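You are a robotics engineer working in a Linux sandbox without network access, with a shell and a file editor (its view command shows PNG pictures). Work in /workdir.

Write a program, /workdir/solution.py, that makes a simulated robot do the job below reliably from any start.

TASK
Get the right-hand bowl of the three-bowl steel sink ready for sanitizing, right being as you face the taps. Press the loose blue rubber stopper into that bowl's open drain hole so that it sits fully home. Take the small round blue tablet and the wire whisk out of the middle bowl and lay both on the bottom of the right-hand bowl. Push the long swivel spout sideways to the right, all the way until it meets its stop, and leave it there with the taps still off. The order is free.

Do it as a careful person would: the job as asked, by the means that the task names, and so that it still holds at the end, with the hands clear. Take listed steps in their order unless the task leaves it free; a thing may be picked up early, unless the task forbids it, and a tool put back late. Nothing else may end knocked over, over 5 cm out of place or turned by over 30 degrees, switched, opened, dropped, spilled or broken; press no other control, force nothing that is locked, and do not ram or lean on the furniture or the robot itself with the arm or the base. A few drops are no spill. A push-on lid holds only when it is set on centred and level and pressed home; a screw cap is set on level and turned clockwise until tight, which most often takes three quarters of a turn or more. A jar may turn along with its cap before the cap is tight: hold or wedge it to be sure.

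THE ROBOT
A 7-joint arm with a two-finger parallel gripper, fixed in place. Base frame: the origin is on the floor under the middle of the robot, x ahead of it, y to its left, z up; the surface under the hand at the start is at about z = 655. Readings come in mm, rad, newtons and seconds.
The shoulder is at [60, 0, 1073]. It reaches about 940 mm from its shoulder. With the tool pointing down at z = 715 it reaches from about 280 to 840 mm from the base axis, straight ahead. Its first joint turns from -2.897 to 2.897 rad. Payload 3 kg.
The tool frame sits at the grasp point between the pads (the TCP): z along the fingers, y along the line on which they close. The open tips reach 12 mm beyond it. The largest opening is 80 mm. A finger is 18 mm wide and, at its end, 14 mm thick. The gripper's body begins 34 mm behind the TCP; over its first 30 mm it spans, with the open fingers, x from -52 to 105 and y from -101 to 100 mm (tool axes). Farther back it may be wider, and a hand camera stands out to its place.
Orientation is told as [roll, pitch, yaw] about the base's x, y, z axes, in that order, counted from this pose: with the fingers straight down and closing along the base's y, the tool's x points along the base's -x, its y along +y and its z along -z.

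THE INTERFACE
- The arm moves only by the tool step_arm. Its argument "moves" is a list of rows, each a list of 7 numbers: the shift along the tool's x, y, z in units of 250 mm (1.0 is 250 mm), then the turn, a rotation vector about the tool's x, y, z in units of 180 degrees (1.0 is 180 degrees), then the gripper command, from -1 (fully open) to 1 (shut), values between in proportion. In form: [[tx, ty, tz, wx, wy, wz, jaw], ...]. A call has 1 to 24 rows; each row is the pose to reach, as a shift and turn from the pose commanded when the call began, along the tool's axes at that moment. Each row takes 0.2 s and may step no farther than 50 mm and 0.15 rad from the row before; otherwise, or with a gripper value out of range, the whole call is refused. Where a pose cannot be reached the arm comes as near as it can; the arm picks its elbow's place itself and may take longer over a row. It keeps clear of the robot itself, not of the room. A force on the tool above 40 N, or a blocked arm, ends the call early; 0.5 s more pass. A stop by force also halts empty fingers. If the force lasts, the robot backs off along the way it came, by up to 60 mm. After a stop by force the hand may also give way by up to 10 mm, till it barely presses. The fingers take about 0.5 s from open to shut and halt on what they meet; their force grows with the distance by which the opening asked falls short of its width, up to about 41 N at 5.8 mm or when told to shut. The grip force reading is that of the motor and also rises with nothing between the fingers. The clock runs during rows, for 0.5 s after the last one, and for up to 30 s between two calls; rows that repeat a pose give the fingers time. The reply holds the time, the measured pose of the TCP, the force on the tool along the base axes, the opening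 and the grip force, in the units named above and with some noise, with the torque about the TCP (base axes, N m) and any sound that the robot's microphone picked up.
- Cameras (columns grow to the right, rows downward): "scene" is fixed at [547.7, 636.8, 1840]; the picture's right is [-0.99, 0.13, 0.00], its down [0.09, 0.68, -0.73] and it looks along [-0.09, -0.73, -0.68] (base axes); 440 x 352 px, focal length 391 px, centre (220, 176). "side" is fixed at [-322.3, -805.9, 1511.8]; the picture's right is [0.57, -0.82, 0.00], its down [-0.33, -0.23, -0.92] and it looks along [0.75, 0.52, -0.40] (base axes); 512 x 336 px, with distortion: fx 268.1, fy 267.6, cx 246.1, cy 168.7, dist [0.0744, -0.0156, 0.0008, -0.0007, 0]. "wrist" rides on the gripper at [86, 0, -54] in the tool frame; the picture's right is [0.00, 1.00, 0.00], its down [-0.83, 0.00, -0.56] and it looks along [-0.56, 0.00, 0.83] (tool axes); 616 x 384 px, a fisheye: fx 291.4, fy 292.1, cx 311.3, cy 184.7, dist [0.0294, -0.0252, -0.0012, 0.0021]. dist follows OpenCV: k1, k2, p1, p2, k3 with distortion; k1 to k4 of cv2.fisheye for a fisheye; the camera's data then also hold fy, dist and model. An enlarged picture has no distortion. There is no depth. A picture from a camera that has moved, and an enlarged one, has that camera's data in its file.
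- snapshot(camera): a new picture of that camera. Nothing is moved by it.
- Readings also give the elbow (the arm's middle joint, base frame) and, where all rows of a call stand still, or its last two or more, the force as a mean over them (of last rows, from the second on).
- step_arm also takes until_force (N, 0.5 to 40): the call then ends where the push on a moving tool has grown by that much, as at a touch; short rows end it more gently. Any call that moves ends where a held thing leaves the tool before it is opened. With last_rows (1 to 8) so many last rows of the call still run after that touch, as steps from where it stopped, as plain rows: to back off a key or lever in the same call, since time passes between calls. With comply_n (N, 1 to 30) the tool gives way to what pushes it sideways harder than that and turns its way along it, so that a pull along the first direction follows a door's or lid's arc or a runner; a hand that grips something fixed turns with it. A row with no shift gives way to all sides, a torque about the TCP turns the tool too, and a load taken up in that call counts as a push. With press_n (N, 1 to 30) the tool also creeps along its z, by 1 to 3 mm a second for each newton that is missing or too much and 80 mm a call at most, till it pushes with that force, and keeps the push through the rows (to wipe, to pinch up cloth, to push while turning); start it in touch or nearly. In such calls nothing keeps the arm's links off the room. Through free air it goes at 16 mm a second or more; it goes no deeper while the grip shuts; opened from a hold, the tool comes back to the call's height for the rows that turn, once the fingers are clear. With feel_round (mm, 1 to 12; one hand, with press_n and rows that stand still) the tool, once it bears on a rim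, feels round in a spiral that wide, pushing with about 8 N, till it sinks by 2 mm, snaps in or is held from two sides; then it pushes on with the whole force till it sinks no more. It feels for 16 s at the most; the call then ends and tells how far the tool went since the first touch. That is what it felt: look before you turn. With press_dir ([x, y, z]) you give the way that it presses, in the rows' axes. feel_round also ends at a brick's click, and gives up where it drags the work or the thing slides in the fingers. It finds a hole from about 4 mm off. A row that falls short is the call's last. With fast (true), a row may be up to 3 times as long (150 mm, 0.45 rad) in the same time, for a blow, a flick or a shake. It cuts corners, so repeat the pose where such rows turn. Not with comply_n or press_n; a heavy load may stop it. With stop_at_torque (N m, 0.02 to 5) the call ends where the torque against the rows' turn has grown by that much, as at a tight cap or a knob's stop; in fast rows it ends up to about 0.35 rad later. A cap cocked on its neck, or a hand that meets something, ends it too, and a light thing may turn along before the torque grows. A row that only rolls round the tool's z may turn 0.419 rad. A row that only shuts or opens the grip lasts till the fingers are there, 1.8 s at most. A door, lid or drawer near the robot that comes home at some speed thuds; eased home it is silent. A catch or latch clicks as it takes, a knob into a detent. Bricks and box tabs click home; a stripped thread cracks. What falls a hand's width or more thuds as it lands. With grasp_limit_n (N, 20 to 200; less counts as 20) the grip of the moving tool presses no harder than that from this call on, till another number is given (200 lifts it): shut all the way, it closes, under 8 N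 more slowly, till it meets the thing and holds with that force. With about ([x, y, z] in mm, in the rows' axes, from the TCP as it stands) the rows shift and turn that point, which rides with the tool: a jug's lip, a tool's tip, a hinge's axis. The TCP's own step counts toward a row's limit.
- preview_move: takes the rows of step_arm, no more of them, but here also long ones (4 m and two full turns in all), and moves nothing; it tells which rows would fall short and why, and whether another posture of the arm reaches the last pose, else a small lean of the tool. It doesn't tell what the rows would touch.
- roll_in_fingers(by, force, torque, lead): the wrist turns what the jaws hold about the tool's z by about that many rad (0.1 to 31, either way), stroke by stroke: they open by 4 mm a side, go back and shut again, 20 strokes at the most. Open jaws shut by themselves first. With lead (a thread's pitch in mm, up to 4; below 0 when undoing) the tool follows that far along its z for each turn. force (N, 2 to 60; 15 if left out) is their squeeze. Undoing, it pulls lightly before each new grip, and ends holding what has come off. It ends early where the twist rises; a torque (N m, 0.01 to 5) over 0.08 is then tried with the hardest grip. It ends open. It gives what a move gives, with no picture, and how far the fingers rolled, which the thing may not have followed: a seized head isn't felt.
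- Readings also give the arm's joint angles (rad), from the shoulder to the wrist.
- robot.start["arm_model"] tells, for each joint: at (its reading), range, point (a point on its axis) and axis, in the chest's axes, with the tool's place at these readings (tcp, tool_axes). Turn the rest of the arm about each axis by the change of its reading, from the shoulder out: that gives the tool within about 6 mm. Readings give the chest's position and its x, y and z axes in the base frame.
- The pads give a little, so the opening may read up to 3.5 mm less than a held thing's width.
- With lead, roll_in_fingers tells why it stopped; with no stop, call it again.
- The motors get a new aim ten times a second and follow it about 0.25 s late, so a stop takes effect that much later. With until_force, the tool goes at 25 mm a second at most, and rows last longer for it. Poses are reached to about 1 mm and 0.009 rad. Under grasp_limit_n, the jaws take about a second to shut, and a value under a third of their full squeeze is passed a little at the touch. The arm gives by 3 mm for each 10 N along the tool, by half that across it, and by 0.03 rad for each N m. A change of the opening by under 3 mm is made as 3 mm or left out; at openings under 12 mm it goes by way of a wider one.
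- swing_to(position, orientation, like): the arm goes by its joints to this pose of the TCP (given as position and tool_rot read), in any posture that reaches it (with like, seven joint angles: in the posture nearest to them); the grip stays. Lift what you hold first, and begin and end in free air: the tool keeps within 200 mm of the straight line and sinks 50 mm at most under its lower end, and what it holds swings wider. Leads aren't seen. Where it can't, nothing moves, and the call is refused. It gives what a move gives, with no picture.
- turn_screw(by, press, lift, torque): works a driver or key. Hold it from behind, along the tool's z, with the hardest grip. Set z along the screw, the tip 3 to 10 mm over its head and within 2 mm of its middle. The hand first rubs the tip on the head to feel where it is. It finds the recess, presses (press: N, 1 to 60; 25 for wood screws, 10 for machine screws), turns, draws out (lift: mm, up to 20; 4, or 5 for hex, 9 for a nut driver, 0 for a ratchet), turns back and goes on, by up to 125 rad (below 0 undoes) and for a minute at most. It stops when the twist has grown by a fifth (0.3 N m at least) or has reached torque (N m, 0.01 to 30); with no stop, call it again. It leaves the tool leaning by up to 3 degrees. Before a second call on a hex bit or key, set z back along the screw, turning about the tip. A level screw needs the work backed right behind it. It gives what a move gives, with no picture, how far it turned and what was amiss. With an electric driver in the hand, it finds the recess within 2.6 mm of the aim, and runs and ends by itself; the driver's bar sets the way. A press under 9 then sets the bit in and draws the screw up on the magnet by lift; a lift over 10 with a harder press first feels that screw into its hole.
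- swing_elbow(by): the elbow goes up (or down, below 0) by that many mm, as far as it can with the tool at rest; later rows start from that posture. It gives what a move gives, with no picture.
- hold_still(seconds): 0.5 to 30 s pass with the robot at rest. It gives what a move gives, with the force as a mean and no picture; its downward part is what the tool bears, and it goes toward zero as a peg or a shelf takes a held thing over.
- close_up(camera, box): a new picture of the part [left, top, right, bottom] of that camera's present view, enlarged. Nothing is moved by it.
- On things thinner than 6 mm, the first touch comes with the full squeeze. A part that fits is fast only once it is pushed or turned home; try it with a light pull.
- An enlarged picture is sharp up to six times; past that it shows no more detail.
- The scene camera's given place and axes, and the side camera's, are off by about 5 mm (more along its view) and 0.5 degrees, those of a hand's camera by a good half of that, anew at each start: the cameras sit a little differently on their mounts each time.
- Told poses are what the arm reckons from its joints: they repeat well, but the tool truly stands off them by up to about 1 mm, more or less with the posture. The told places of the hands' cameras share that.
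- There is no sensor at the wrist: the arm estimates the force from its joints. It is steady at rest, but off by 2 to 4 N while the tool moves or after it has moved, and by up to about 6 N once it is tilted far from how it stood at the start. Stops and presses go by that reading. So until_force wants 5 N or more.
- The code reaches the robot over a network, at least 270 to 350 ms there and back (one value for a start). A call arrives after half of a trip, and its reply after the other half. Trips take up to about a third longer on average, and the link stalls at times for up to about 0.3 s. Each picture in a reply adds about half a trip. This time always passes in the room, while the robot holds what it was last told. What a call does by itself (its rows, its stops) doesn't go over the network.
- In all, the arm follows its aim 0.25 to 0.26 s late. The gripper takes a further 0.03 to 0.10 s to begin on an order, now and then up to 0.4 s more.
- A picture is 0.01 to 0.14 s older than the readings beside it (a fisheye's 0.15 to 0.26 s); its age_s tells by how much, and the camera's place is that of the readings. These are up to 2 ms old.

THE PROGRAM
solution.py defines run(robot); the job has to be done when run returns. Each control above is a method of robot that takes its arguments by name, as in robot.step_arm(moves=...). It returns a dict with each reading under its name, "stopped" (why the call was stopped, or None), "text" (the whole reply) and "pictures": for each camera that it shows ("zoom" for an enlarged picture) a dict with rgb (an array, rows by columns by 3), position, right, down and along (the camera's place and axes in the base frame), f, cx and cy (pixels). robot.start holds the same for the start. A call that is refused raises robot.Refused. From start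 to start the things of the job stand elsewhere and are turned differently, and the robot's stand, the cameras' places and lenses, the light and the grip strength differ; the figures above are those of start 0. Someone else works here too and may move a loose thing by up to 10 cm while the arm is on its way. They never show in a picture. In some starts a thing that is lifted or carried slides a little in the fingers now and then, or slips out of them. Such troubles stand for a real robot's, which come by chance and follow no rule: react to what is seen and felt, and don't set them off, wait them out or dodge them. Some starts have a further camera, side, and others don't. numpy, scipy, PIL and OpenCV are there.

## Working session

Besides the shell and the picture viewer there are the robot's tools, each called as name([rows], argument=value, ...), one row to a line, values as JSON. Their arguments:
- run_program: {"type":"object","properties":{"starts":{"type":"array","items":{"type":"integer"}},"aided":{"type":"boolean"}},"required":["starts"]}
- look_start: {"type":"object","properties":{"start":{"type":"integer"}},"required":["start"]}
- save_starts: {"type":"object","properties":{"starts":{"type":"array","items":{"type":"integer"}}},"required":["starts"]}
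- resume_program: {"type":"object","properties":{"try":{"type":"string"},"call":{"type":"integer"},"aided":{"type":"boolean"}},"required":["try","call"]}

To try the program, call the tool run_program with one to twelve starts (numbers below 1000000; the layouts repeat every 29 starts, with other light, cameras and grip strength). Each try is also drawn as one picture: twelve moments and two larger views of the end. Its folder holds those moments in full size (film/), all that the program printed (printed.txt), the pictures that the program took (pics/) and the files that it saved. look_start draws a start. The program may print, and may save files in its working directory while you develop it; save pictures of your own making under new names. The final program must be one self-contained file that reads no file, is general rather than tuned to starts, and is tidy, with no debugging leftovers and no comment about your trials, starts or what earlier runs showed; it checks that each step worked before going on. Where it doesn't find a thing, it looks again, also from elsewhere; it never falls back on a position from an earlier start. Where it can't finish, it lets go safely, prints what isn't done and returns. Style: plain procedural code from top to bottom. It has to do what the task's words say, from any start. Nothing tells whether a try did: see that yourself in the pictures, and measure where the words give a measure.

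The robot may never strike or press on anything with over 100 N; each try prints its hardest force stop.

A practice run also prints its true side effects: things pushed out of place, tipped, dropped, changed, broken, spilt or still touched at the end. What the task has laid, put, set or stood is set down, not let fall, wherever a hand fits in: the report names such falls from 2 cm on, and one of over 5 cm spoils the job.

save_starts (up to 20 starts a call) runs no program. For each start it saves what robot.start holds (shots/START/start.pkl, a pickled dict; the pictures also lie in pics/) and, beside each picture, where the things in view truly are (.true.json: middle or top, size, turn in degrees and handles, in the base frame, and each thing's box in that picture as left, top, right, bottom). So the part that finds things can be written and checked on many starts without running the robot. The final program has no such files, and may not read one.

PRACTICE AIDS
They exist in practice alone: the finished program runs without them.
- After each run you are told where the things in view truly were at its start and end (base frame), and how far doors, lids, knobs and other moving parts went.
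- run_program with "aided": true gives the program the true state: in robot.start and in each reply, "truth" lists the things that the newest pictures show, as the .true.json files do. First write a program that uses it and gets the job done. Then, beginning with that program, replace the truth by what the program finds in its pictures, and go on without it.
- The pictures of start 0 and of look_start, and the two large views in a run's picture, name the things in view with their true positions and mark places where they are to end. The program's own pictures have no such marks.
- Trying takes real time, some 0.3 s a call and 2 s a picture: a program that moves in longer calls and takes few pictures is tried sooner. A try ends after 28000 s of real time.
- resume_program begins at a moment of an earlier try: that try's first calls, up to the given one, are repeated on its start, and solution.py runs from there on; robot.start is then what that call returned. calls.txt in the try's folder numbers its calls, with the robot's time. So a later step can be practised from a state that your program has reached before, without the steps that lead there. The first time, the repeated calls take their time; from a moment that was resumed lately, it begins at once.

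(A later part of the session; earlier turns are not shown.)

run_program(starts=[29,30,31,32,33,34,35,37,38,39,41,42], aided=true)

```text
start 29: the program ran to its end; ended at 321 s after 127 calls; force stops 0; side effects: none; picture: runs/013_start29/film.png
truly, at the start (base frame, mm): sink stopper middle [630.0, -342.0, 681.0], turned -168.0 degrees; sanitize sink drain top [556.0, -462.0, 639.0], turned -90.0 degrees; sanitizer tablet middle [441.0, -86.0, 660.0], turned -74.0 degrees; sanitize sink top [556.0, -462.0, 655.0], turned -90.0 degrees; whisk middle [709.0, 3.0, 682.0], turned 89.0 degrees; sink spout middle [672.0, 112.0, 1142.0], turned to -45.0 degrees (shut -52.0, open 52.0)
truly, at the end (base frame, mm): sink stopper middle [557.0, -463.0, 665.0], turned -169.0 degrees; sanitize sink drain top [556.0, -462.0, 639.0], turned -90.0 degrees; sanitizer tablet middle [462.0, -520.0, 660.0], turned -7.0 degrees; sanitize sink top [556.0, -462.0, 655.0], turned -90.0 degrees; whisk middle [611.0, -538.0, 672.0], turned -143.0 degrees; sink spout middle [679.0, -143.0, 1142.0], turned to 52.0 degrees (shut -52.0, open 52.0); presoak button middle [691.0, -738.0, 1218.0], slid to -0.0 (shut 0.0, open 4.0)
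truly, parts that move: sink spout turns from -52 (shut) to 52 (open) degrees: -45 at the start, -45 to 52 on the way, 52 at the end; hot tap turns from 0 (shut) to 90 (open) degrees: 0 at the start, 0 to 0 on the way, 0 at the end; cold tap turns from 0 (shut) to 90 (open) degrees: 0 at the start, 0 to 0 on the way, 0 at the end; presoak button slides from 0 (shut) to 4 (open) mm: -0 at the start, -0 to -0 on the way, -0 at the end; pot soap knob turns from 0 (shut) to 90 (open) degrees: 0 at the start, 0 to 0 on the way, 0 at the end
et 0.92 seen (array([-115.,  375.]), 0) true (array([-114.,  377.]), 660, 0) ('err', array([-1. , -1.7]), 0.0)
  take ['tablet'] ->  t 135.8 [-115.9  374.9  668.8] 21.5
    way [-93.92 -57.18   1.15] room 36.4 41.0
  carry_over ['tablet'] ->  t 158.5 [-93.8 -57.  668.3] 44.4
    find plug 0.88 seen (array([ 1., -2.]), 0) true (array([ 1., -0.]), 665, 0) ('err', array([-0.1, -1.3]), 0.0)
    find tablet 0.98 seen (array([-94., -57.]), 0) true (array([-94., -57.]), 660, 0) ('err', array([-0.6,  0.2]), 0.0)
    find whisk [0.24 1.   0.56] seen (array([152., 467.]), 88) true (array([154., 466.]), 682, 0) ('err', array([-1.9,  1.7]), -0.6)
    way [ -0.68  -0.01  -0.2  -55.15] room 4.4 27.7
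    way [ -0.04  -0.26 -44.97] room 36.2 48.4
  rake_whisk [] ->  t 199.6 [ 74.2 424.  673.9] 0.0
    find whisk [0.27 0.93 0.54] seen (array([ 49., 465.]), 90) true (array([ 45., 469.]), 672, 108) ('err', array([ 4.8, -3.3]), 3.8)
    way [  0.1   -0.01  -0.   -68.19] room 30.6 55.7
    find whisk [0.39 0.51 0.61] seen (array([ 52., 465.]), 89) true (array([ 45., 469.]), 672, 108) ('err', array([ 7.4, -3.3]), 3.3)
  take ['whisk'] ->  t 224.9 [ 51.2 397.3 673.8] 19.2
    way [104.57 -23.52  -4.  ] room 30.9 49.6
  carry_over ['whisk'] ->  t 250.4 [105.  -23.7 674. ] 44.0
    find plug 0.87 seen (array([ 2., -2.]), 0) true (array([ 1., -0.]), 665, 0) ('err', array([ 0.1, -1.4]), 0.0)
    find whisk [0.28 1.   0.57] seen (array([ 52., -69.]), 221) true (array([ 55., -75.]), 672, 108) ('err', array([-3.1,  6. ]), 4.3)
    find tablet 0.98 seen (array([-94., -57.]), 0) true (array([-94., -57.]), 660, 0) ('err', array([-0.2,  0.1]), 0.0)
      ! step_arm 301.9 stopped in row 8: the force on the tool changed by as much as was asked; the commanded pos [598.8, -201.7, 1184.4] [-6.6, 6.4, 1.0] 0.0 []
      ! step_arm 304.7 stopped in row 9: the force on the tool changed by as much as was asked; the commanded pos [599.7, -202.3, 1184.1] [-12.6, 6.3, 2.4] 0.0 []
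  push_spout [] ->  t 307.1 [  36.6  271.7 1243.5] 0.0
    spout -50.0 [0.64 0.31] [-50.1]
  locate_spout [] -> True t 313.0 [ -31.4  451.5 1400.4] 79.9
    find plug 0.89 seen (array([ 2., -2.]), 0) true (array([ 1., -0.]), 665, 0) ('err', array([ 0.6, -1.9]), 0.0)
    find whisk [0.29 1.   0.54] seen (array([ 53., -69.]), 221) true (array([ 55., -75.]), 672, 108) ('err', array([-2.8,  6. ]), 4.3)
    find tablet 0.98 seen (array([-94., -58.]), 0) true (array([-94., -57.]), 660, 0) ('err', array([ 0.1, -0.3]), 0.0)
All done.

start 30: the program ran to its end; ended at 305 s after 117 calls; force stops 0; side effects: none; picture: runs/013_start30/film.png
truly, at the start (base frame, mm): sink stopper middle [684.0, -480.0, 681.0], turned -176.0 degrees; sanitize sink drain top [506.0, -512.0, 639.0], turned -90.0 degrees; sanitizer tablet middle [493.0, -189.0, 660.0], turned 113.0 degrees; sanitize sink top [506.0, -512.0, 655.0], turned -90.0 degrees; whisk middle [638.0, -9.0, 682.0], turned 80.0 degrees; sink spout middle [622.0, 62.0, 1142.0], turned to -45.0 degrees (shut -52.0, open 52.0)
truly, at the end (base frame, mm): sink stopper middle [506.0, -511.0, 665.0], turned -176.0 degrees; sanitize sink drain top [506.0, -512.0, 639.0], turned -90.0 degrees; sanitizer tablet middle [464.0, -614.0, 660.0], turned 128.0 degrees; sanitize sink top [506.0, -512.0, 655.0], turned -90.0 degrees; whisk middle [597.0, -475.0, 682.0], turned 114.0 degrees; sink spout middle [629.0, -193.0, 1142.0], turned to 52.0 degrees (shut -52.0, open 52.0); presoak button middle [641.0, -788.0, 1218.0], slid to -0.0 (shut 0.0, open 4.0); cold tap middle [738.0, -183.0, 1057.0], turned to 0.0 degrees (shut 0.0, open 90.0)
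truly, parts that move: sink spout turns from -52 (shut) to 52 (open) degrees: -45 at the start, -45 to 52 on the way, 52 at the end; cold tap turns from 0 (shut) to 90 (open) degrees: 0 at the start, 0 to 0 on the way, 0 at the end; hot tap turns from 0 (shut) to 90 (open) degrees: 0 at the start, 0 to 0 on the way, 0 at the end; presoak button slides from 0 (shut) to 4 (open) mm: -0 at the start, -0 to -0 on the way, -0 at the end; pot soap knob turns from 0 (shut) to 90 (open) degrees: 0 at the start, 0 to 0 on the way, 0 at the end
([-2.1,  3.3]), 0.0)
    find tablet 0.98 seen (array([-13., 324.]), 0) true (array([-13., 320.]), 660, 0) ('err', array([-0.2,  3.6]), 0.0)
    way [-1.56 -0.02] room 30.0 36.1
    find tablet 0.97 seen (array([-13., 324.]), 0) true (array([-13., 320.]), 660, 0) ('err', array([0.1, 3.7]), 0.0)
  take ['tablet'] ->  t 141.8 [-12.6 324.3 668.4] 21.5
    way [ -44.76 -100.52    0.27] room 37.4 66.8
  carry_over ['tablet'] ->  t 164.7 [ -44.3 -100.9  668.5] 44.5
    find plug 0.87 seen (array([-1.,  1.]), 0) true (array([-1., -2.]), 665, 0) ('err', array([0.5, 2.1]), 0.0)
    find tablet 0.9 seen (array([ -43., -101.]), 0) true (array([ -43., -104.]), 660, 0) ('err', array([0.1, 3.5]), 0.0)
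    find whisk [0.28 1.   0.6 ] seen (array([131., 505.]), 80) true (array([132., 500.]), 682, 0) ('err', array([-1.5,  4.6]), -0.2)
    way [ -0.74  -0.    -0.02 -55.21] room 23.8 40.8
    find whisk [0.37 0.9  0.61] seen (array([134., 503.]), 80) true (array([132., 500.]), 682, 0) ('err', array([1.2, 3.3]), 0.2)
  take ['whisk'] ->  t 202.6 [124.7 448.2 674.1] 19.5
    way [113.25 -12.45   0.6 ] room 32.2 35.8
  carry_over ['whisk'] ->  t 229.3 [112.8 -12.7 672. ] 44.5
    find plug 0.88 seen (array([-1.,  0.]), 0) true (array([-1., -2.]), 665, 0) ('err', array([0.3, 1.8]), 0.0)
    find whisk [0.27 1.   0.62] seen (array([89., 36.]), 114) true (array([90., 34.]), 682, 0) ('err', array([-0.8,  2.2]), -0.1)
    find tablet 0.95 seen (array([ -43., -101.]), 0) true (array([ -43., -104.]), 660, 0) ('err', array([0. , 3.1]), 0.0)
      swing [-0.65 -0.02  0.15  1.94 -0.45  0.86 -1.55] [-0.923, -0.017, 0.417, 1.941, -0.447, 0.862, -1.553]
      ! step_arm 283.8 stopped in row 10: the force on the tool changed by as much as was asked; the commanded po [551.4, -247.7, 1184.4] [-5.4, 4.7, 2.0] 0.0 []
      ! step_arm 286.6 stopped in row 9: the force on the tool changed by as much as was asked; the commanded pos [552.4, -248.6, 1184.6] [-12.0, 8.5, 3.5] 0.0 []
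  push_spout [] ->  t 289.0 [  37.8  270.7 1242.7] 0.0
    spout -49.5 [0.82 0.3 ] [-50.1]
  locate_spout [] -> True t 295.2 [ -31.7  449.5 1412.9] 80.0
    find plug 0.87 seen (array([-1.,  1.]), 0) true (array([-1., -2.]), 665, 0) ('err', array([0.3, 2.2]), 0.0)
    find whisk [0.28 1.   0.62] seen (array([90., 36.]), 114) true (array([90., 34.]), 682, 0) ('err', array([-0.1,  2.2]), 0.4)
    find tablet 0.95 seen (array([ -43., -101.]), 0) true (array([ -43., -104.]), 660, 0) ('err', array([-0.1,  3.5]), 0.0)
All done.

start 31: the program ran to its end; ended at 318 s after 121 calls; force stops 0; side effects: none; picture: runs/013_start31/film.png
truly, at the start (base frame, mm): sink stopper middle [481.0, -560.0, 681.0], turned -50.0 degrees; sanitize sink drain top [606.0, -412.0, 639.0], turned -90.0 degrees; sanitizer tablet middle [572.0, -75.0, 660.0], turned 63.0 degrees; sanitize sink top [606.0, -412.0, 655.0], turned -90.0 degrees; whisk middle [703.0, 159.0, 682.0], turned -2.0 degrees; sink spout middle [722.0, 162.0, 1142.0], turned to -45.0 degrees (shut -52.0, open 52.0)
truly, at the end (base frame, mm): sink stopper middle [605.0, -411.0, 665.0], turned 53.0 degrees; sanitize sink drain top [606.0, -412.0, 639.0], turned -90.0 degrees; sanitizer tablet middle [590.0, -520.0, 660.0], turned 42.0 degrees; sanitize sink top [606.0, -412.0, 655.0], turned -90.0 degrees; whisk middle [501.0, -436.0, 682.0], turned 92.0 degrees; sink spout middle [729.0, -93.0, 1142.0], turned to 52.0 degrees (shut -52.0, open 52.0); presoak button middle [741.0, -688.0, 1218.0], slid to -0.0 (shut 0.0, open 4.0)
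truly, parts that move: sink spout turns from -52 (shut) to 52 (open) degrees: -45 at the start, -45 to 52 on the way, 52 at the end; cold tap turns from 0 (shut) to 90 (open) degrees: 0 at the start, 0 to 0 on the way, 0 at the end; hot tap turns from 0 (shut) to 90 (open) degrees: 0 at the start, 0 to 0 on the way, 0 at the end; presoak button slides from 0 (shut) to 4 (open) mm: -0 at the start, -0 to -0 on the way, -0 at the end; pot soap knob turns from 0 (shut) to 90 (open) degrees: 0 at the start, 0 to 0 on the way, 0 at the end
63] seen (array([ 92., 571.]), 358) true (array([ 98., 570.]), 682, 0) ('err', array([-6.5,  0.5]), 0.2)
    find tablet 0.99 seen (array([-34., 337.]), 0) true (array([-33., 336.]), 660, 0) ('err', array([-0.9,  1. ]), 0.0)
    way [-1.93  0.  ] room 38.4 38.4
    find tablet 0.96 seen (array([-34., 338.]), 0) true (array([-33., 336.]), 660, 0) ('err', array([-0.8,  1.3]), 0.0)
  take ['tablet'] ->  t 153.0 [-34.4 336.9 668.4] 21.6
    way [ -15.54 -108.75   -0.18] room 36.3 42.2
  carry_over ['tablet'] ->  t 175.5 [ -15.1 -109.1  668.3] 43.7
    find plug 0.91 seen (array([-2.,  2.]), 0) true (array([-0.,  0.]), 665, 0) ('err', array([-1.3,  1.6]), 0.0)
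    find tablet 0.98 seen (array([ -17., -107.]), 0) true (array([ -15., -109.]), 660, 0) ('err', array([-1.7,  1.4]), 0.0)
    find whisk [0.25 0.97 0.61] seen (array([ 92., 571.]), 358) true (array([ 98., 570.]), 682, 0) ('err', array([-6.5,  1.2]), 0.2)
    way [  0.02  -0.02  -0.16 -55.19] room 15.1 30.8
    find whisk [0.4  0.59 0.66] seen (array([ 93., 570.]), 359) true (array([ 98., 570.]), 682, 0) ('err', array([-5.5,  0.2]), 0.7)
  take ['whisk'] ->  t 216.9 [ 38.  571.5 674.2] 19.9
    way [-97.84 -84.32   1.63] room 35.2 45.4
  carry_over ['whisk'] ->  t 243.3 [-97.7 -84.3 673.6] 44.5
    find plug 0.9 seen (array([-2.,  2.]), 0) true (array([-0.,  0.]), 665, 0) ('err', array([-1.4,  1.8]), 0.0)
    find whisk [0.24 1.   0.65] seen (array([-104.,  -23.]), 93) true (array([-104.,  -25.]), 682, 0) ('err', array([-0.1,  1.4]), 0.8)
    find tablet 0.98 seen (array([ -17., -107.]), 0) true (array([ -15., -109.]), 660, 0) ('err', array([-1.9,  1.7]), 0.0)
      ! step_arm 297.8 stopped in row 12: the force on the tool changed by as much as was asked; the commanded po [651.6, -150.6, 1183.9] [-3.1, 3.1, 0.5] 0.0 []
      ! step_arm 299.9 stopped in row 6: the force on the tool changed by as much as was asked; the commanded pos [651.7, -150.8, 1184.0] [-5.3, 4.7, 1.0] 0.0 []
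  push_spout [] ->  t 302.4 [  35.8  270.4 1244.1] 0.0
    spout -49.8 [0.73 0.26] [-50.1]
  locate_spout [] -> True t 307.9 [ -34.5  445.8 1403.2] 80.1
    find plug 0.9 seen (array([-2.,  1.]), 0) true (array([-0.,  0.]), 665, 0) ('err', array([-1.3,  1.3]), 0.0)
    find whisk [0.23 1.   0.64] seen (array([-105.,  -24.]), 93) true (array([-104.,  -25.]), 682, 0) ('err', array([-0.4,  1.1]), 0.8)
    find tablet 0.98 seen (array([ -17., -107.]), 0) true (array([ -15., -109.]), 660, 0) ('err', array([-1.7,  1.3]), 0.0)
All done.

start 32: the program ran to its end; ended at 325 s after 126 calls; force stops 0; side effects: none; picture: runs/013_start32/film.png
truly, at the start (base frame, mm): sink stopper middle [431.0, -543.0, 681.0], turned -119.0 degrees; sanitize sink drain top [556.0, -412.0, 639.0], turned -90.0 degrees; sanitizer tablet middle [456.0, -7.0, 660.0], turned 127.0 degrees; sanitize sink top [556.0, -412.0, 655.0], turned -90.0 degrees; whisk middle [644.0, 184.0, 682.0], turned -165.0 degrees; sink spout middle [672.0, 161.0, 1142.0], turned to -45.0 degrees (shut -52.0, open 52.0)
truly, at the end (base frame, mm): sink stopper middle [555.0, -412.0, 665.0], turned -165.0 degrees; sanitize sink drain top [556.0, -412.0, 639.0], turned -90.0 degrees; sanitizer tablet middle [601.0, -512.0, 660.0], turned 4.0 degrees; sanitize sink top [556.0, -412.0, 655.0], turned -90.0 degrees; whisk middle [471.0, -442.0, 682.0], turned -65.0 degrees; sink spout middle [679.0, -93.0, 1142.0], turned to 52.0 degrees (shut -52.0, open 52.0); cold tap middle [788.0, -83.0, 1057.0], turned to 0.0 degrees (shut 0.0, open 90.0)
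truly, parts that move: sink spout turns from -52 (shut) to 52 (open) degrees: -45 at the start, -45 to 52 on the way, 52 at the end; cold tap turns from 0 (shut) to 90 (open) degrees: 0 at the start, 0 to 0 on the way, 0 at the end; hot tap turns from 0 (shut) to 90 (open) degrees: 0 at the start, 0 to 0 on the way, 0 at the end; presoak button slides from 0 (shut) to 4 (open) mm: -0 at the start, -0 to -0 on the way, -0 at the end; pot soap knob turns from 0 (shut) to 90 (open) degrees: 0 at the start, 0 to 0 on the way, 0 at the end
'tablet'] ->  t 160.5 [  46.1 -100.4  667.9] 43.7
    find plug 0.89 seen (array([-2.,  1.]), 0) true (array([ 0., -1.]), 665, 0) ('err', array([-2.4,  2.2]), 0.0)
    find tablet 0.99 seen (array([ 44., -98.]), 0) true (array([  46., -101.]), 660, 0) ('err', array([-2.5,  2.9]), 0.0)
    find whisk [0.25 1.   0.65] seen (array([ 85., 597.]), 196) true (array([ 90., 595.]), 682, 0) ('err', array([-4.8,  2.2]), 1.2)
    way [ -0.34  -0.    -0.17 -54.59] room -17.3 -3.5
    way [  1.41  -0.4  -40.41] room 19.9 34.3
  rake_whisk [] ->  t 199.2 [131.7 572.1 674.4] 0.0
    find whisk [0.26 1.   0.63] seen (array([ 96., 547.]), 180) true (array([100., 544.]), 682, 0) ('err', array([-4.1,  3.2]), 0.8)
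    way [  0.42  -0.11  -0.   -56.13] room 30.6 40.2
    find whisk [0.33 0.59 0.63] seen (array([ 98., 546.]), 179) true (array([100., 544.]), 682, 0) ('err', array([-2.1,  1.6]), 0.4)
  take ['whisk'] ->  t 230.7 [153.7 545.2 674.7] 19.4
    way [-108.67   18.11    2.04] room 31.5 42.7
  carry_over ['whisk'] ->  t 254.3 [-108.8   18.1  674.9] 43.5
      swing [-0.26 -0.03 -0.35  2.2  -0.53  0.69 -1.83] [-0.635, -0.03, 0.026, 2.203, -0.517, 0.684, -1.843]
    find plug 0.89 seen (array([-2., -0.]), 0) true (array([ 0., -1.]), 665, 0) ('err', array([-2. ,  0.3]), 0.0)
    find whisk [0.26 1.   0.67] seen (array([-85., -35.]), 296) true (array([-84., -31.]), 682, 0) ('err', array([-1.3, -3.9]), 1.1)
    find tablet 0.98 seen (array([  44., -100.]), 0) true (array([  46., -101.]), 660, 0) ('err', array([-2.1,  1. ]), 0.0)
      ! step_arm 306.1 stopped in row 9: the force on the tool changed by as much as was asked; the commanded pos [600.1, -150.8, 1184.1] [-1.8, 6.1, -0.8] 0.0 []
      ! step_arm 308.5 stopped in row 7: the force on the tool changed by as much as was asked; the commanded pos [600.2, -150.9, 1184.0] [-4.1, 3.7, -0.9] 0.0 []
  push_spout [] ->  t 310.9 [  35.3  268.8 1244.1] 0.0
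      swing [-1.02  0.    1.12  1.14 -0.01  2.1   0.07] [0.11, 0.002, -0.017, 1.14, -0.005, 2.101, 0.073]
    spout -49.5 [0.8  0.26] [-50.1]
  locate_spout [] -> True t 316.6 [ -32.5  452.6 1409.3] 79.9
    find plug 0.87 seen (array([-3., -0.]), 0) true (array([ 0., -1.]), 665, 0) ('err', array([-3.2,  0.6]), 0.0)
    find whisk [0.26 1.   0.67] seen (array([-86., -34.]), 296) true (array([-84., -31.]), 682, 0) ('err', array([-2.3, -3.2]), 1.1)
    find tablet 0.98 seen (array([ 43., -99.]), 0) true (array([  46., -101.]), 660, 0) ('err', array([-3.5,  1.7]), 0.0)
All done.

start 33: the program ran to its end; ended at 291 s after 116 calls; force stops 0; side effects: none; picture: runs/013_start33/film.png
truly, at the start (base frame, mm): sink stopper middle [739.0, -501.0, 681.0], turned 170.0 degrees; sanitize sink drain top [556.0, -462.0, 639.0], turned -90.0 degrees; sanitizer tablet middle [456.0, 1.0, 660.0], turned 105.0 degrees; sanitize sink top [556.0, -462.0, 655.0], turned -90.0 degrees; whisk middle [634.0, 74.0, 682.0], turned -90.0 degrees; sink spout middle [672.0, 111.0, 1142.0], turned to -45.0 degrees (shut -52.0, open 52.0)
truly, at the end (base frame, mm): sink stopper middle [554.0, -462.0, 665.0], turned 170.0 degrees; sanitize sink drain top [556.0, -462.0, 639.0], turned -90.0 degrees; sanitizer tablet middle [567.0, -571.0, 660.0], turned 72.0 degrees; sanitize sink top [556.0, -462.0, 655.0], turned -90.0 degrees; whisk middle [470.0, -499.0, 682.0], turned 112.0 degrees; sink spout middle [679.0, -143.0, 1142.0], turned to 52.0 degrees (shut -52.0, open 52.0)
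truly, parts that move: sink spout turns from -52 (shut) to 52 (open) degrees: -45 at the start, -45 to 52 on the way, 52 at the end; cold tap turns from 0 (shut) to 90 (open) degrees: 0 at the start, 0 to 0 on the way, 0 at the end; hot tap turns from 0 (shut) to 90 (open) degrees: 0 at the start, 0 to 0 on the way, 0 at the end; presoak button slides from 0 (shut) to 4 (open) mm: -0 at the start, -0 to -0 on the way, -0 at the end; pot soap knob turns from 0 (shut) to 90 (open) degrees: 0 at the start, 0 to 0 on the way, 0 at the end
nd tablet 0.94 seen (array([-100.,  463.]), 0) true (array([-101.,  464.]), 660, 0) ('err', array([ 0.6, -0.8]), 0.0)
  take ['tablet'] ->  t 142.2 [-99.9 463.8 668.9] 21.6
    way [   9.67 -109.48   -0.71] room 33.4 43.9
      ! step_arm 163.8 stopped in row 11: the force on the tool changed by as much as was asked; the commanded po [567.7, -573.5, 674.1] [-1.6, 1.6, 0.2] 21.1 []
  carry_over ['tablet'] ->  t 165.4 [  10.  -109.5  674.1] 44.2
    find plug 0.89 seen (array([-3., -0.]), 0) true (array([-3.,  1.]), 665, 0) ('err', array([-0.3, -1.2]), 0.0)
    find tablet 0.99 seen (array([  10., -109.]), 0) true (array([  10., -108.]), 660, 0) ('err', array([ 0.1, -1.1]), 0.0)
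    find whisk [0.28 1.   0.58] seen (array([ 75., 536.]), 271) true (array([ 77., 537.]), 682, 0) ('err', array([-2.5, -0.6]), 1.2)
    way [  0.26  -0.    -0.   -60.77] room 31.9 47.4
    find whisk [0.37 0.61 0.63] seen (array([ 77., 538.]), 270) true (array([ 77., 537.]), 682, 0) ('err', array([0.2, 1.1]), 0.5)
  take ['whisk'] ->  t 202.2 [ 76.5 599.5 674.4] 19.7
    way [-59.87 -92.98  -2.74] room 33.5 49.3
  carry_over ['whisk'] ->  t 225.1 [-60.1 -93.2 674.2] 44.5
    find plug 0.89 seen (array([-3., -0.]), 0) true (array([-3.,  1.]), 665, 0) ('err', array([-0.5, -1.2]), 0.0)
    find whisk [0.25 1.   0.63] seen (array([-86., -36.]), 113) true (array([-87., -36.]), 682, 0) ('err', array([ 1.2, -0.2]), 1.0)
    find tablet 0.99 seen (array([  10., -109.]), 0) true (array([  10., -108.]), 660, 0) ('err', array([ 0. , -1.3]), 0.0)
      ! step_arm 274.9 stopped in row 8: the force on the tool changed by as much as was asked; the commanded pos [600.7, -200.0, 1183.9] [-4.7, 2.9, 0.2] 0.0 []
      ! step_arm 277.0 stopped in row 6: the force on the tool changed by as much as was asked; the commanded pos [601.2, -200.3, 1183.9] [-5.4, 4.4, 0.6] 0.0 []
  push_spout [] ->  t 279.4 [  33.5  273.4 1243.9] 0.0
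      swing [ 0.19  0.03 -0.22  1.11  0.    2.12 -0.04] [0.014, 0.026, -0.04, 1.103, -0.005, 2.124, -0.038]
    spout -50.0 [0.8  0.29] [-50.1]
  locate_spout [] -> True t 284.9 [ -29.8  449.7 1409.8] 79.9
    find plug 0.89 seen (array([-3., -0.]), 0) true (array([-3.,  1.]), 665, 0) ('err', array([-0.4, -1. ]), 0.0)
    find whisk [0.24 1.   0.64] seen (array([-86., -36.]), 113) true (array([-87., -36.]), 682, 0) ('err', array([ 0.8, -0.2]), 1.3)
    find tablet 0.99 seen (array([  10., -109.]), 0) true (array([  10., -108.]), 660, 0) ('err', array([ 0.1, -1. ]), 0.0)
All done.

start 34: the program ran to its end; ended at 300 s after 119 calls; force stops 0; side effects: none; picture: runs/013_start34/film.png
truly, at the start (base frame, mm): sink stopper middle [684.0, -73.0, 681.0], turned 142.0 degrees; sanitize sink drain top [720.0, 66.0, 639.0], turned -45.0 degrees; sanitizer tablet middle [326.0, 245.0, 660.0], turned -41.0 degrees; sanitize sink top [720.0, 66.0, 655.0], turned -45.0 degrees; whisk middle [396.0, 501.0, 682.0], turned -45.0 degrees; sink spout middle [396.0, 554.0, 1142.0], turned to -45.0 degrees (shut -52.0, open 52.0)
truly, at the end (base frame, mm): sink stopper middle [723.0, 66.0, 665.0], turned 143.0 degrees; sanitize sink drain top [720.0, 66.0, 639.0], turned -45.0 degrees; sanitizer tablet middle [833.0, 47.0, 660.0], turned 48.0 degrees; sanitize sink top [720.0, 66.0, 655.0], turned -45.0 degrees; whisk middle [717.0, -24.0, 682.0], turned 172.0 degrees; sink spout middle [581.0, 379.0, 1142.0], turned to 52.0 degrees (shut -52.0, open 52.0); cold tap middle [651.0, 463.0, 1057.0], turned to 0.0 degrees (shut 0.0, open 90.0)
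truly, parts that move: sink spout turns from -52 (shut) to 52 (open) degrees: -45 at the start, -45 to 52 on the way, 52 at the end; hot tap turns from 0 (shut) to 90 (open) degrees: 0 at the start, 0 to 0 on the way, 0 at the end; cold tap turns from 0 (shut) to 90 (open) degrees: 0 at the start, 0 to 0 on the way, 0 at the end; presoak button slides from 0 (shut) to 4 (open) mm: -0 at the start, -0 to -0 on the way, -0 at the end; pot soap knob turns from 0 (shut) to 90 (open) degrees: 0 at the start, 0 to 0 on the way, 0 at the end
.7)
    find tablet 0.98 seen (array([-153.,  406.]), 0) true (array([-155.,  407.]), 660, 0) ('err', array([ 2.3, -0.6]), 0.0)
    way [ 2.99 -0.35] room 30.4 55.8
    find tablet 0.96 seen (array([-153.,  405.]), 0) true (array([-155.,  407.]), 660, 0) ('err', array([ 2.3, -1.7]), 0.0)
  take ['tablet'] ->  t 140.7 [-150.3  404.1  670.9] 21.4
    way [ 64.54 -89.22   1.55] room 30.3 66.9
  carry_over ['tablet'] ->  t 166.4 [ 64.9 -89.6 671. ] 44.6
    find plug 0.9 seen (array([ 1., -3.]), 0) true (array([ 1., -0.]), 665, 0) ('err', array([ 0.4, -2.9]), 0.0)
    find tablet 0.99 seen (array([ 65., -94.]), 0) true (array([ 65., -91.]), 660, 0) ('err', array([-0.6, -2.2]), 0.0)
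    find whisk [0.26 1.   0.57] seen (array([ 74., 539.]), 271) true (array([ 75., 539.]), 682, 0) ('err', array([-1.7,  0.6]), 1.2)
    way [  0.24  -0.01   0.   -59.93] room 30.3 46.0
    find whisk [0.36 0.58 0.59] seen (array([ 76., 538.]), 271) true (array([ 75., 539.]), 682, 0) ('err', array([ 0.3, -0.4]), 0.5)
  take ['whisk'] ->  t 204.0 [ 74.8 598.2 673.9] 19.5
    way [ -29.76 -107.32   -2.49] room 32.8 38.2
  carry_over ['whisk'] ->  t 228.3 [ -29.6 -107.6  674.2] 43.7
    find plug 0.9 seen (array([ 1., -3.]), 0) true (array([ 1., -0.]), 665, 0) ('err', array([ 0.7, -3. ]), 0.0)
    find whisk [0.23 1.   0.6 ] seen (array([-62., -65.]), 128) true (array([-67., -60.]), 682, 0) ('err', array([ 5.5, -5.1]), 0.9)
    find tablet 0.99 seen (array([ 65., -94.]), 0) true (array([ 65., -91.]), 660, 0) ('err', array([-0.4, -2.2]), 0.0)
      ! step_arm 278.9 stopped in row 8: the force on the tool changed by as much as was asked; the commanded pos [566.4, 283.1, 1184.2] [-8.6, -2.4, 1.3] 0.0 []
      ! step_arm 281.3 stopped in row 8: the force on the tool changed by as much as was asked; the commanded pos [566.5, 283.0, 1184.2] [-9.7, -1.1, 2.5] 0.0 []
  push_spout [] ->  t 283.7 [  34.4  275.4 1243.9] 0.0
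      swing [ 1.06  0.09 -0.23  1.03  0.01  2.13  0.05] [0.894, 0.094, -0.044, 1.014, -0.003, 2.138, 0.065]
    spout -49.5 [0.82 0.26] [-50.1]
  locate_spout [] -> True t 290.4 [ -32.7  453.6 1409.8] 80.0
    find plug 0.87 seen (array([ 1., -4.]), 0) true (array([ 1., -0.]), 665, 0) ('err', array([ 0.5, -3.3]), 0.0)
    find whisk [0.25 1.   0.62] seen (array([-65., -62.]), 128) true (array([-67., -60.]), 682, 0) ('err', array([ 1.8, -1.8]), 0.7)
    find tablet 0.98 seen (array([ 65., -94.]), 0) true (array([ 65., -91.]), 660, 0) ('err', array([-0.4, -2.8]), 0.0)
All done.

start 35: the program ran to its end; ended at 316 s after 126 calls; force stops 0; side effects: none; picture: runs/013_start35/film.png
truly, at the start (base frame, mm): sink stopper middle [614.0, 218.0, 681.0], turned 134.0 degrees; sanitize sink drain top [720.0, 137.0, 639.0], turned -45.0 degrees; sanitizer tablet middle [285.0, 299.0, 660.0], turned 175.0 degrees; sanitize sink top [720.0, 137.0, 655.0], turned -45.0 degrees; whisk middle [322.0, 574.0, 682.0], turned -127.0 degrees; sink spout middle [396.0, 625.0, 1142.0], turned to -45.0 degrees (shut -52.0, open 52.0)
truly, at the end (base frame, mm): sink stopper middle [720.0, 136.0, 665.0], turned 131.0 degrees; sanitize sink drain top [720.0, 137.0, 639.0], turned -45.0 degrees; sanitizer tablet middle [633.0, 67.0, 660.0], turned 131.0 degrees; sanitize sink top [720.0, 137.0, 655.0], turned -45.0 degrees; whisk middle [762.0, 68.0, 676.0], turned 29.0 degrees; sink spout middle [581.0, 450.0, 1142.0], turned to 52.0 degrees (shut -52.0, open 52.0); presoak button middle [1011.0, 38.0, 1218.0], slid to -0.0 (shut 0.0, open 4.0)
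truly, parts that move: sink spout turns from -52 (shut) to 52 (open) degrees: -45 at the start, -45 to 52 on the way, 52 at the end; hot tap turns from 0 (shut) to 90 (open) degrees: 0 at the start, 0 to 0 on the way, 0 at the end; cold tap turns from 0 (shut) to 90 (open) degrees: 0 at the start, 0 to 0 on the way, 0 at the end; presoak button slides from 0 (shut) to 4 (open) mm: -0 at the start, -0 to -0 on the way, -0 at the end; pot soap knob turns from 0 (shut) to 90 (open) degrees: 0 at the start, 0 to 0 on the way, 0 at the end
po [637.0, 66.2, 676.1] [-2.1, 1.5, 0.5] 21.3 []
  carry_over ['tablet'] ->  t 152.0 [-109.6    6.9  676. ] 44.3
    find plug 0.89 seen (array([-1., -3.]), 0) true (array([-2., -2.]), 665, 0) ('err', array([ 0.7, -0.3]), 0.0)
    find tablet 0.98 seen (array([-110.,   10.]), 0) true (array([-112.,   10.]), 660, 0) ('err', array([ 1.8, -0.5]), 0.0)
    find whisk [0.28 1.   0.58] seen (array([ 30., 592.]), 189) true (array([ 26., 589.]), 682, 0) ('err', array([3.2, 3.2]), 1.0)
    way [ -1.    -0.    -0.2  -53.93] room -10.1 8.7
    way [  1.62  -0.34 -46.84] room 28.1 45.4
  rake_whisk [] ->  t 190.6 [ 84.7 541.7 674.2] 0.0
    find whisk [0.27 0.96 0.59] seen (array([ 41., 520.]), 176) true (array([ 33., 513.]), 676, 72) ('err', array([7.8, 6.5]), 3.0)
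    way [ -0.13   0.     0.01 -55.1 ] room 34.6 34.6
    find whisk [0.28 1.   0.53] seen (array([ 36., 521.]), 177) true (array([ 33., 513.]), 676, 72) ('err', array([3.1, 7.9]), 3.5)
  take ['whisk'] ->  t 217.3 [ 91.  517.4 674.8] 19.7
    way [-78.75 -73.97  -3.3 ] room 31.5 43.1
  carry_over ['whisk'] ->  t 239.4 [-78.1 -74.6 674.9] 43.5
    find plug 0.89 seen (array([-2., -1.]), 0) true (array([-2., -2.]), 665, 0) ('err', array([0.2, 1. ]), 0.0)
    find whisk [0.25 1.   0.55] seen (array([-30., -83.]), 348) true (array([-20., -80.]), 676, 72) ('err', array([-10.3,  -3.2]), 4.0)
    find tablet 0.98 seen (array([-111.,   11.]), 0) true (array([-112.,   10.]), 660, 0) ('err', array([1.2, 1.1]), 0.0)
      ! step_arm 290.9 stopped in row 9: the force on the tool changed by as much as was asked; the commanded pos [566.4, 355.2, 1184.8] [-7.3, 2.2, -0.5] 0.0 []
      ! step_arm 293.7 stopped in row 10: the force on the tool changed by as much as was asked; the commanded po [568.2, 355.3, 1185.1] [-13.3, 1.0, 2.4] 0.0 []
      ! step_arm 296.2 stopped in row 9: the force on the tool changed by as much as was asked; the commanded pos [568.2, 355.2, 1185.1] [-13.8, -1.1, 2.2] 0.0 []
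  push_spout [] ->  t 298.8 [  38.1  269.8 1242.2] 0.0
    spout -49.5 [0.72 0.26] [-50.1]
  locate_spout [] -> True t 306.2 [ -48.3  460.1 1401.7] 79.9
    find plug 0.89 seen (array([-2., -1.]), 0) true (array([-2., -2.]), 665, 0) ('err', array([-0.1,  1. ]), 0.0)
    find whisk [0.25 1.   0.55] seen (array([-30., -83.]), 348) true (array([-20., -80.]), 676, 72) ('err', array([-9.6, -2.9]), 3.5)
    find tablet 0.99 seen (array([-111.,   12.]), 0) true (array([-112.,   10.]), 660, 0) ('err', array([0.7, 1.7]), 0.0)
All done.

start 37: the program ran to its end; ended at 286 s after 112 calls; force stops 0; side effects: none; picture: runs/013_start37/film.png
truly, at the start (base frame, mm): sink stopper middle [224.0, -716.0, 681.0], turned 98.0 degrees; sanitize sink drain top [31.0, -684.0, 639.0], turned -135.0 degrees; sanitizer tablet middle [259.0, -370.0, 660.0], turned 57.0 degrees; sanitize sink top [31.0, -684.0, 655.0], turned -135.0 degrees; whisk middle [487.0, -436.0, 682.0], turned 37.0 degrees; sink spout middle [519.0, -361.0, 1142.0], turned to -45.0 degrees (shut -52.0, open 52.0)
truly, at the end (base frame, mm): sink stopper middle [31.0, -686.0, 665.0], turned 98.0 degrees; sanitize sink drain top [31.0, -684.0, 639.0], turned -135.0 degrees; sanitizer tablet middle [-78.0, -689.0, 660.0], turned 57.0 degrees; sanitize sink top [31.0, -684.0, 655.0], turned -135.0 degrees; whisk middle [120.0, -705.0, 682.0], turned 89.0 degrees; sink spout middle [344.0, -546.0, 1142.0], turned to 52.0 degrees (shut -52.0, open 52.0)
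truly, parts that move: sink spout turns from -52 (shut) to 52 (open) degrees: -45 at the start, -45 to 52 on the way, 52 at the end; cold tap turns from 0 (shut) to 90 (open) degrees: 0 at the start, 0 to 0 on the way, 0 at the end; hot tap turns from 0 (shut) to 90 (open) degrees: 0 at the start, 0 to 0 on the way, 0 at the end; presoak button slides from 0 (shut) to 4 (open) mm: -0 at the start, -0 to -0 on the way, -0 at the end; pot soap knob turns from 0 (shut) to 90 (open) degrees: 0 at the start, 0 to 0 on the way, 0 at the end
 ('err', array([2. , 0.7]), -0.8)
    find tablet 0.98 seen (array([-61., 383.]), 0) true (array([-62., 384.]), 660, 0) ('err', array([ 0.8, -1. ]), 0.0)
    way [1.03 0.  ] room 40.8 40.8
    find tablet 0.88 seen (array([-61., 382.]), 0) true (array([-62., 384.]), 660, 0) ('err', array([ 0.6, -2. ]), 0.0)
  take ['tablet'] ->  t 135.9 [-60.8 382.3 667.6] 21.7
    way [-74.9  -80.61  -0.01] room 39.3 39.3
  carry_over ['tablet'] ->  t 157.2 [-74.6 -81.  667.6] 43.5
    find plug 0.88 seen (array([ 2., -2.]), 0) true (array([ 0., -0.]), 665, 0) ('err', array([ 1.3, -1.4]), 0.0)
    find tablet 0.83 seen (array([-74., -80.]), 0) true (array([-74., -80.]), 660, 0) ('err', array([ 0.1, -0.6]), 0.0)
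    find whisk [0.24 1.   0.62] seen (array([150., 501.]), 83) true (array([146., 499.]), 682, 0) ('err', array([4. , 1.7]), 0.6)
    way [ -0.92  -0.    -0.2  -55.16] room 11.8 34.3
    find whisk [0.38 0.75 0.64] seen (array([149., 498.]), 82) true (array([146., 499.]), 682, 0) ('err', array([ 3.3, -0.6]), -0.1)
  take ['whisk'] ->  t 191.7 [140.8 443.7 675.7] 19.8
    way [115.93  10.81   0.91] room 29.9 54.5
  carry_over ['whisk'] ->  t 214.4 [115.6  10.2 675.7] 43.7
    find plug 0.84 seen (array([ 2., -2.]), 0) true (array([ 0., -0.]), 665, 0) ('err', array([ 1.4, -1.6]), 0.0)
    find whisk [0.26 1.   0.64] seen (array([77., 50.]), 134) true (array([77., 49.]), 682, 0) ('err', array([0.6, 0.5]), 0.1)
    find tablet 0.74 seen (array([-74., -81.]), 0) true (array([-74., -80.]), 660, 0) ('err', array([ 0.3, -0.9]), 0.0)
      swing [-1.33 -0.05  0.13  1.96 -0.36  0.85 -1.56] [-1.148, -0.047, -0.052, 1.955, -0.37, 0.853, -1.555]
      ! step_arm 267.4 stopped in row 7: the force on the tool changed by as much as was asked; the commanded pos [248.2, -530.5, 1184.6] [1.4, 7.9, 0.7] 0.0 []
      ! step_arm 270.0 stopped in row 8: the force on the tool changed by as much as was asked; the commanded pos [248.1, -531.5, 1184.1] [1.3, 9.2, 3.0] 0.0 []
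  push_spout [] ->  t 272.5 [  35.1  271.7 1243.1] 0.0
    spout -49.8 [0.68 0.27] [-50.1]
  locate_spout [] -> True t 279.0 [ -31.1  450.  1409.4] 80.0
    find plug 0.88 seen (array([ 2., -1.]), 0) true (array([ 0., -0.]), 665, 0) ('err', array([ 1.7, -1.1]), 0.0)
    find whisk [0.25 1.   0.65] seen (array([76., 51.]), 134) true (array([77., 49.]), 682, 0) ('err', array([-0.4,  1.8]), 0.1)
    find tablet 0.88 seen (array([-74., -80.]), 0) true (array([-74., -80.]), 660, 0) ('err', array([ 0.3, -0.3]), 0.0)
All done.

start 38: the program ran to its end; ended at 281 s after 113 calls; force stops 0; side effects: none; picture: runs/013_start38/film.png
truly, at the start (base frame, mm): sink stopper middle [107.0, -826.0, 681.0], turned -95.0 degrees; sanitize sink drain top [31.0, -684.0, 639.0], turned -135.0 degrees; sanitizer tablet middle [263.0, -277.0, 660.0], turned -154.0 degrees; sanitize sink top [31.0, -684.0, 655.0], turned -135.0 degrees; whisk middle [467.0, -430.0, 682.0], turned -133.0 degrees; sink spout middle [519.0, -361.0, 1142.0], turned to -45.0 degrees (shut -52.0, open 52.0)
truly, at the end (base frame, mm): sink stopper middle [32.0, -684.0, 665.0], turned -84.0 degrees; sanitize sink drain top [31.0, -684.0, 639.0], turned -135.0 degrees; sanitizer tablet middle [-68.0, -642.0, 660.0], turned 112.0 degrees; sanitize sink top [31.0, -684.0, 655.0], turned -135.0 degrees; whisk middle [52.0, -781.0, 682.0], turned -177.0 degrees; sink spout middle [344.0, -546.0, 1142.0], turned to 52.0 degrees (shut -52.0, open 52.0); presoak button middle [-68.0, -975.0, 1218.0], slid to -0.0 (shut 0.0, open 4.0)
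truly, parts that move: sink spout turns from -52 (shut) to 52 (open) degrees: -45 at the start, -45 to 52 on the way, 52 at the end; cold tap turns from 0 (shut) to 90 (open) degrees: 0 at the start, 0 to 0 on the way, 0 at the end; hot tap turns from 0 (shut) to 90 (open) degrees: 0 at the start, 0 to 0 on the way, 0 at the end; presoak button slides from 0 (shut) to 4 (open) mm: -0 at the start, -0 to -0 on the way, -0 at the end; pot soap knob turns from 0 (shut) to 90 (open) degrees: 0 at the start, 0 to 0 on the way, 0 at the end
1.9,  0.2]), 2.0)
    find tablet 0.99 seen (array([-125.,  451.]), 0) true (array([-126.,  450.]), 660, 0) ('err', array([1.5, 1.1]), 0.0)
    way [-0.76  0.07] room 34.7 35.7
    find tablet 0.93 seen (array([-124.,  450.]), 0) true (array([-126.,  450.]), 660, 0) ('err', array([ 1.6, -0.2]), 0.0)
  take ['tablet'] ->  t 129.1 [-124.2  450.4  669.2] 22.0
    way [-101.67  -42.58   -1.63] room 32.4 57.1
  carry_over ['tablet'] ->  t 150.2 [-101.6  -42.6  669.3] 43.9
    find plug 0.88 seen (array([1., 1.]), 0) true (array([-0., -0.]), 665, 0) ('err', array([1. , 1.9]), 0.0)
    find tablet 0.99 seen (array([-99., -39.]), 0) true (array([-101.,  -42.]), 660, 0) ('err', array([1.9, 2.6]), 0.0)
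    find whisk [0.3  1.   0.61] seen (array([124., 488.]), 274) true (array([126., 487.]), 682, 0) ('err', array([-2.3,  0.9]), 1.8)
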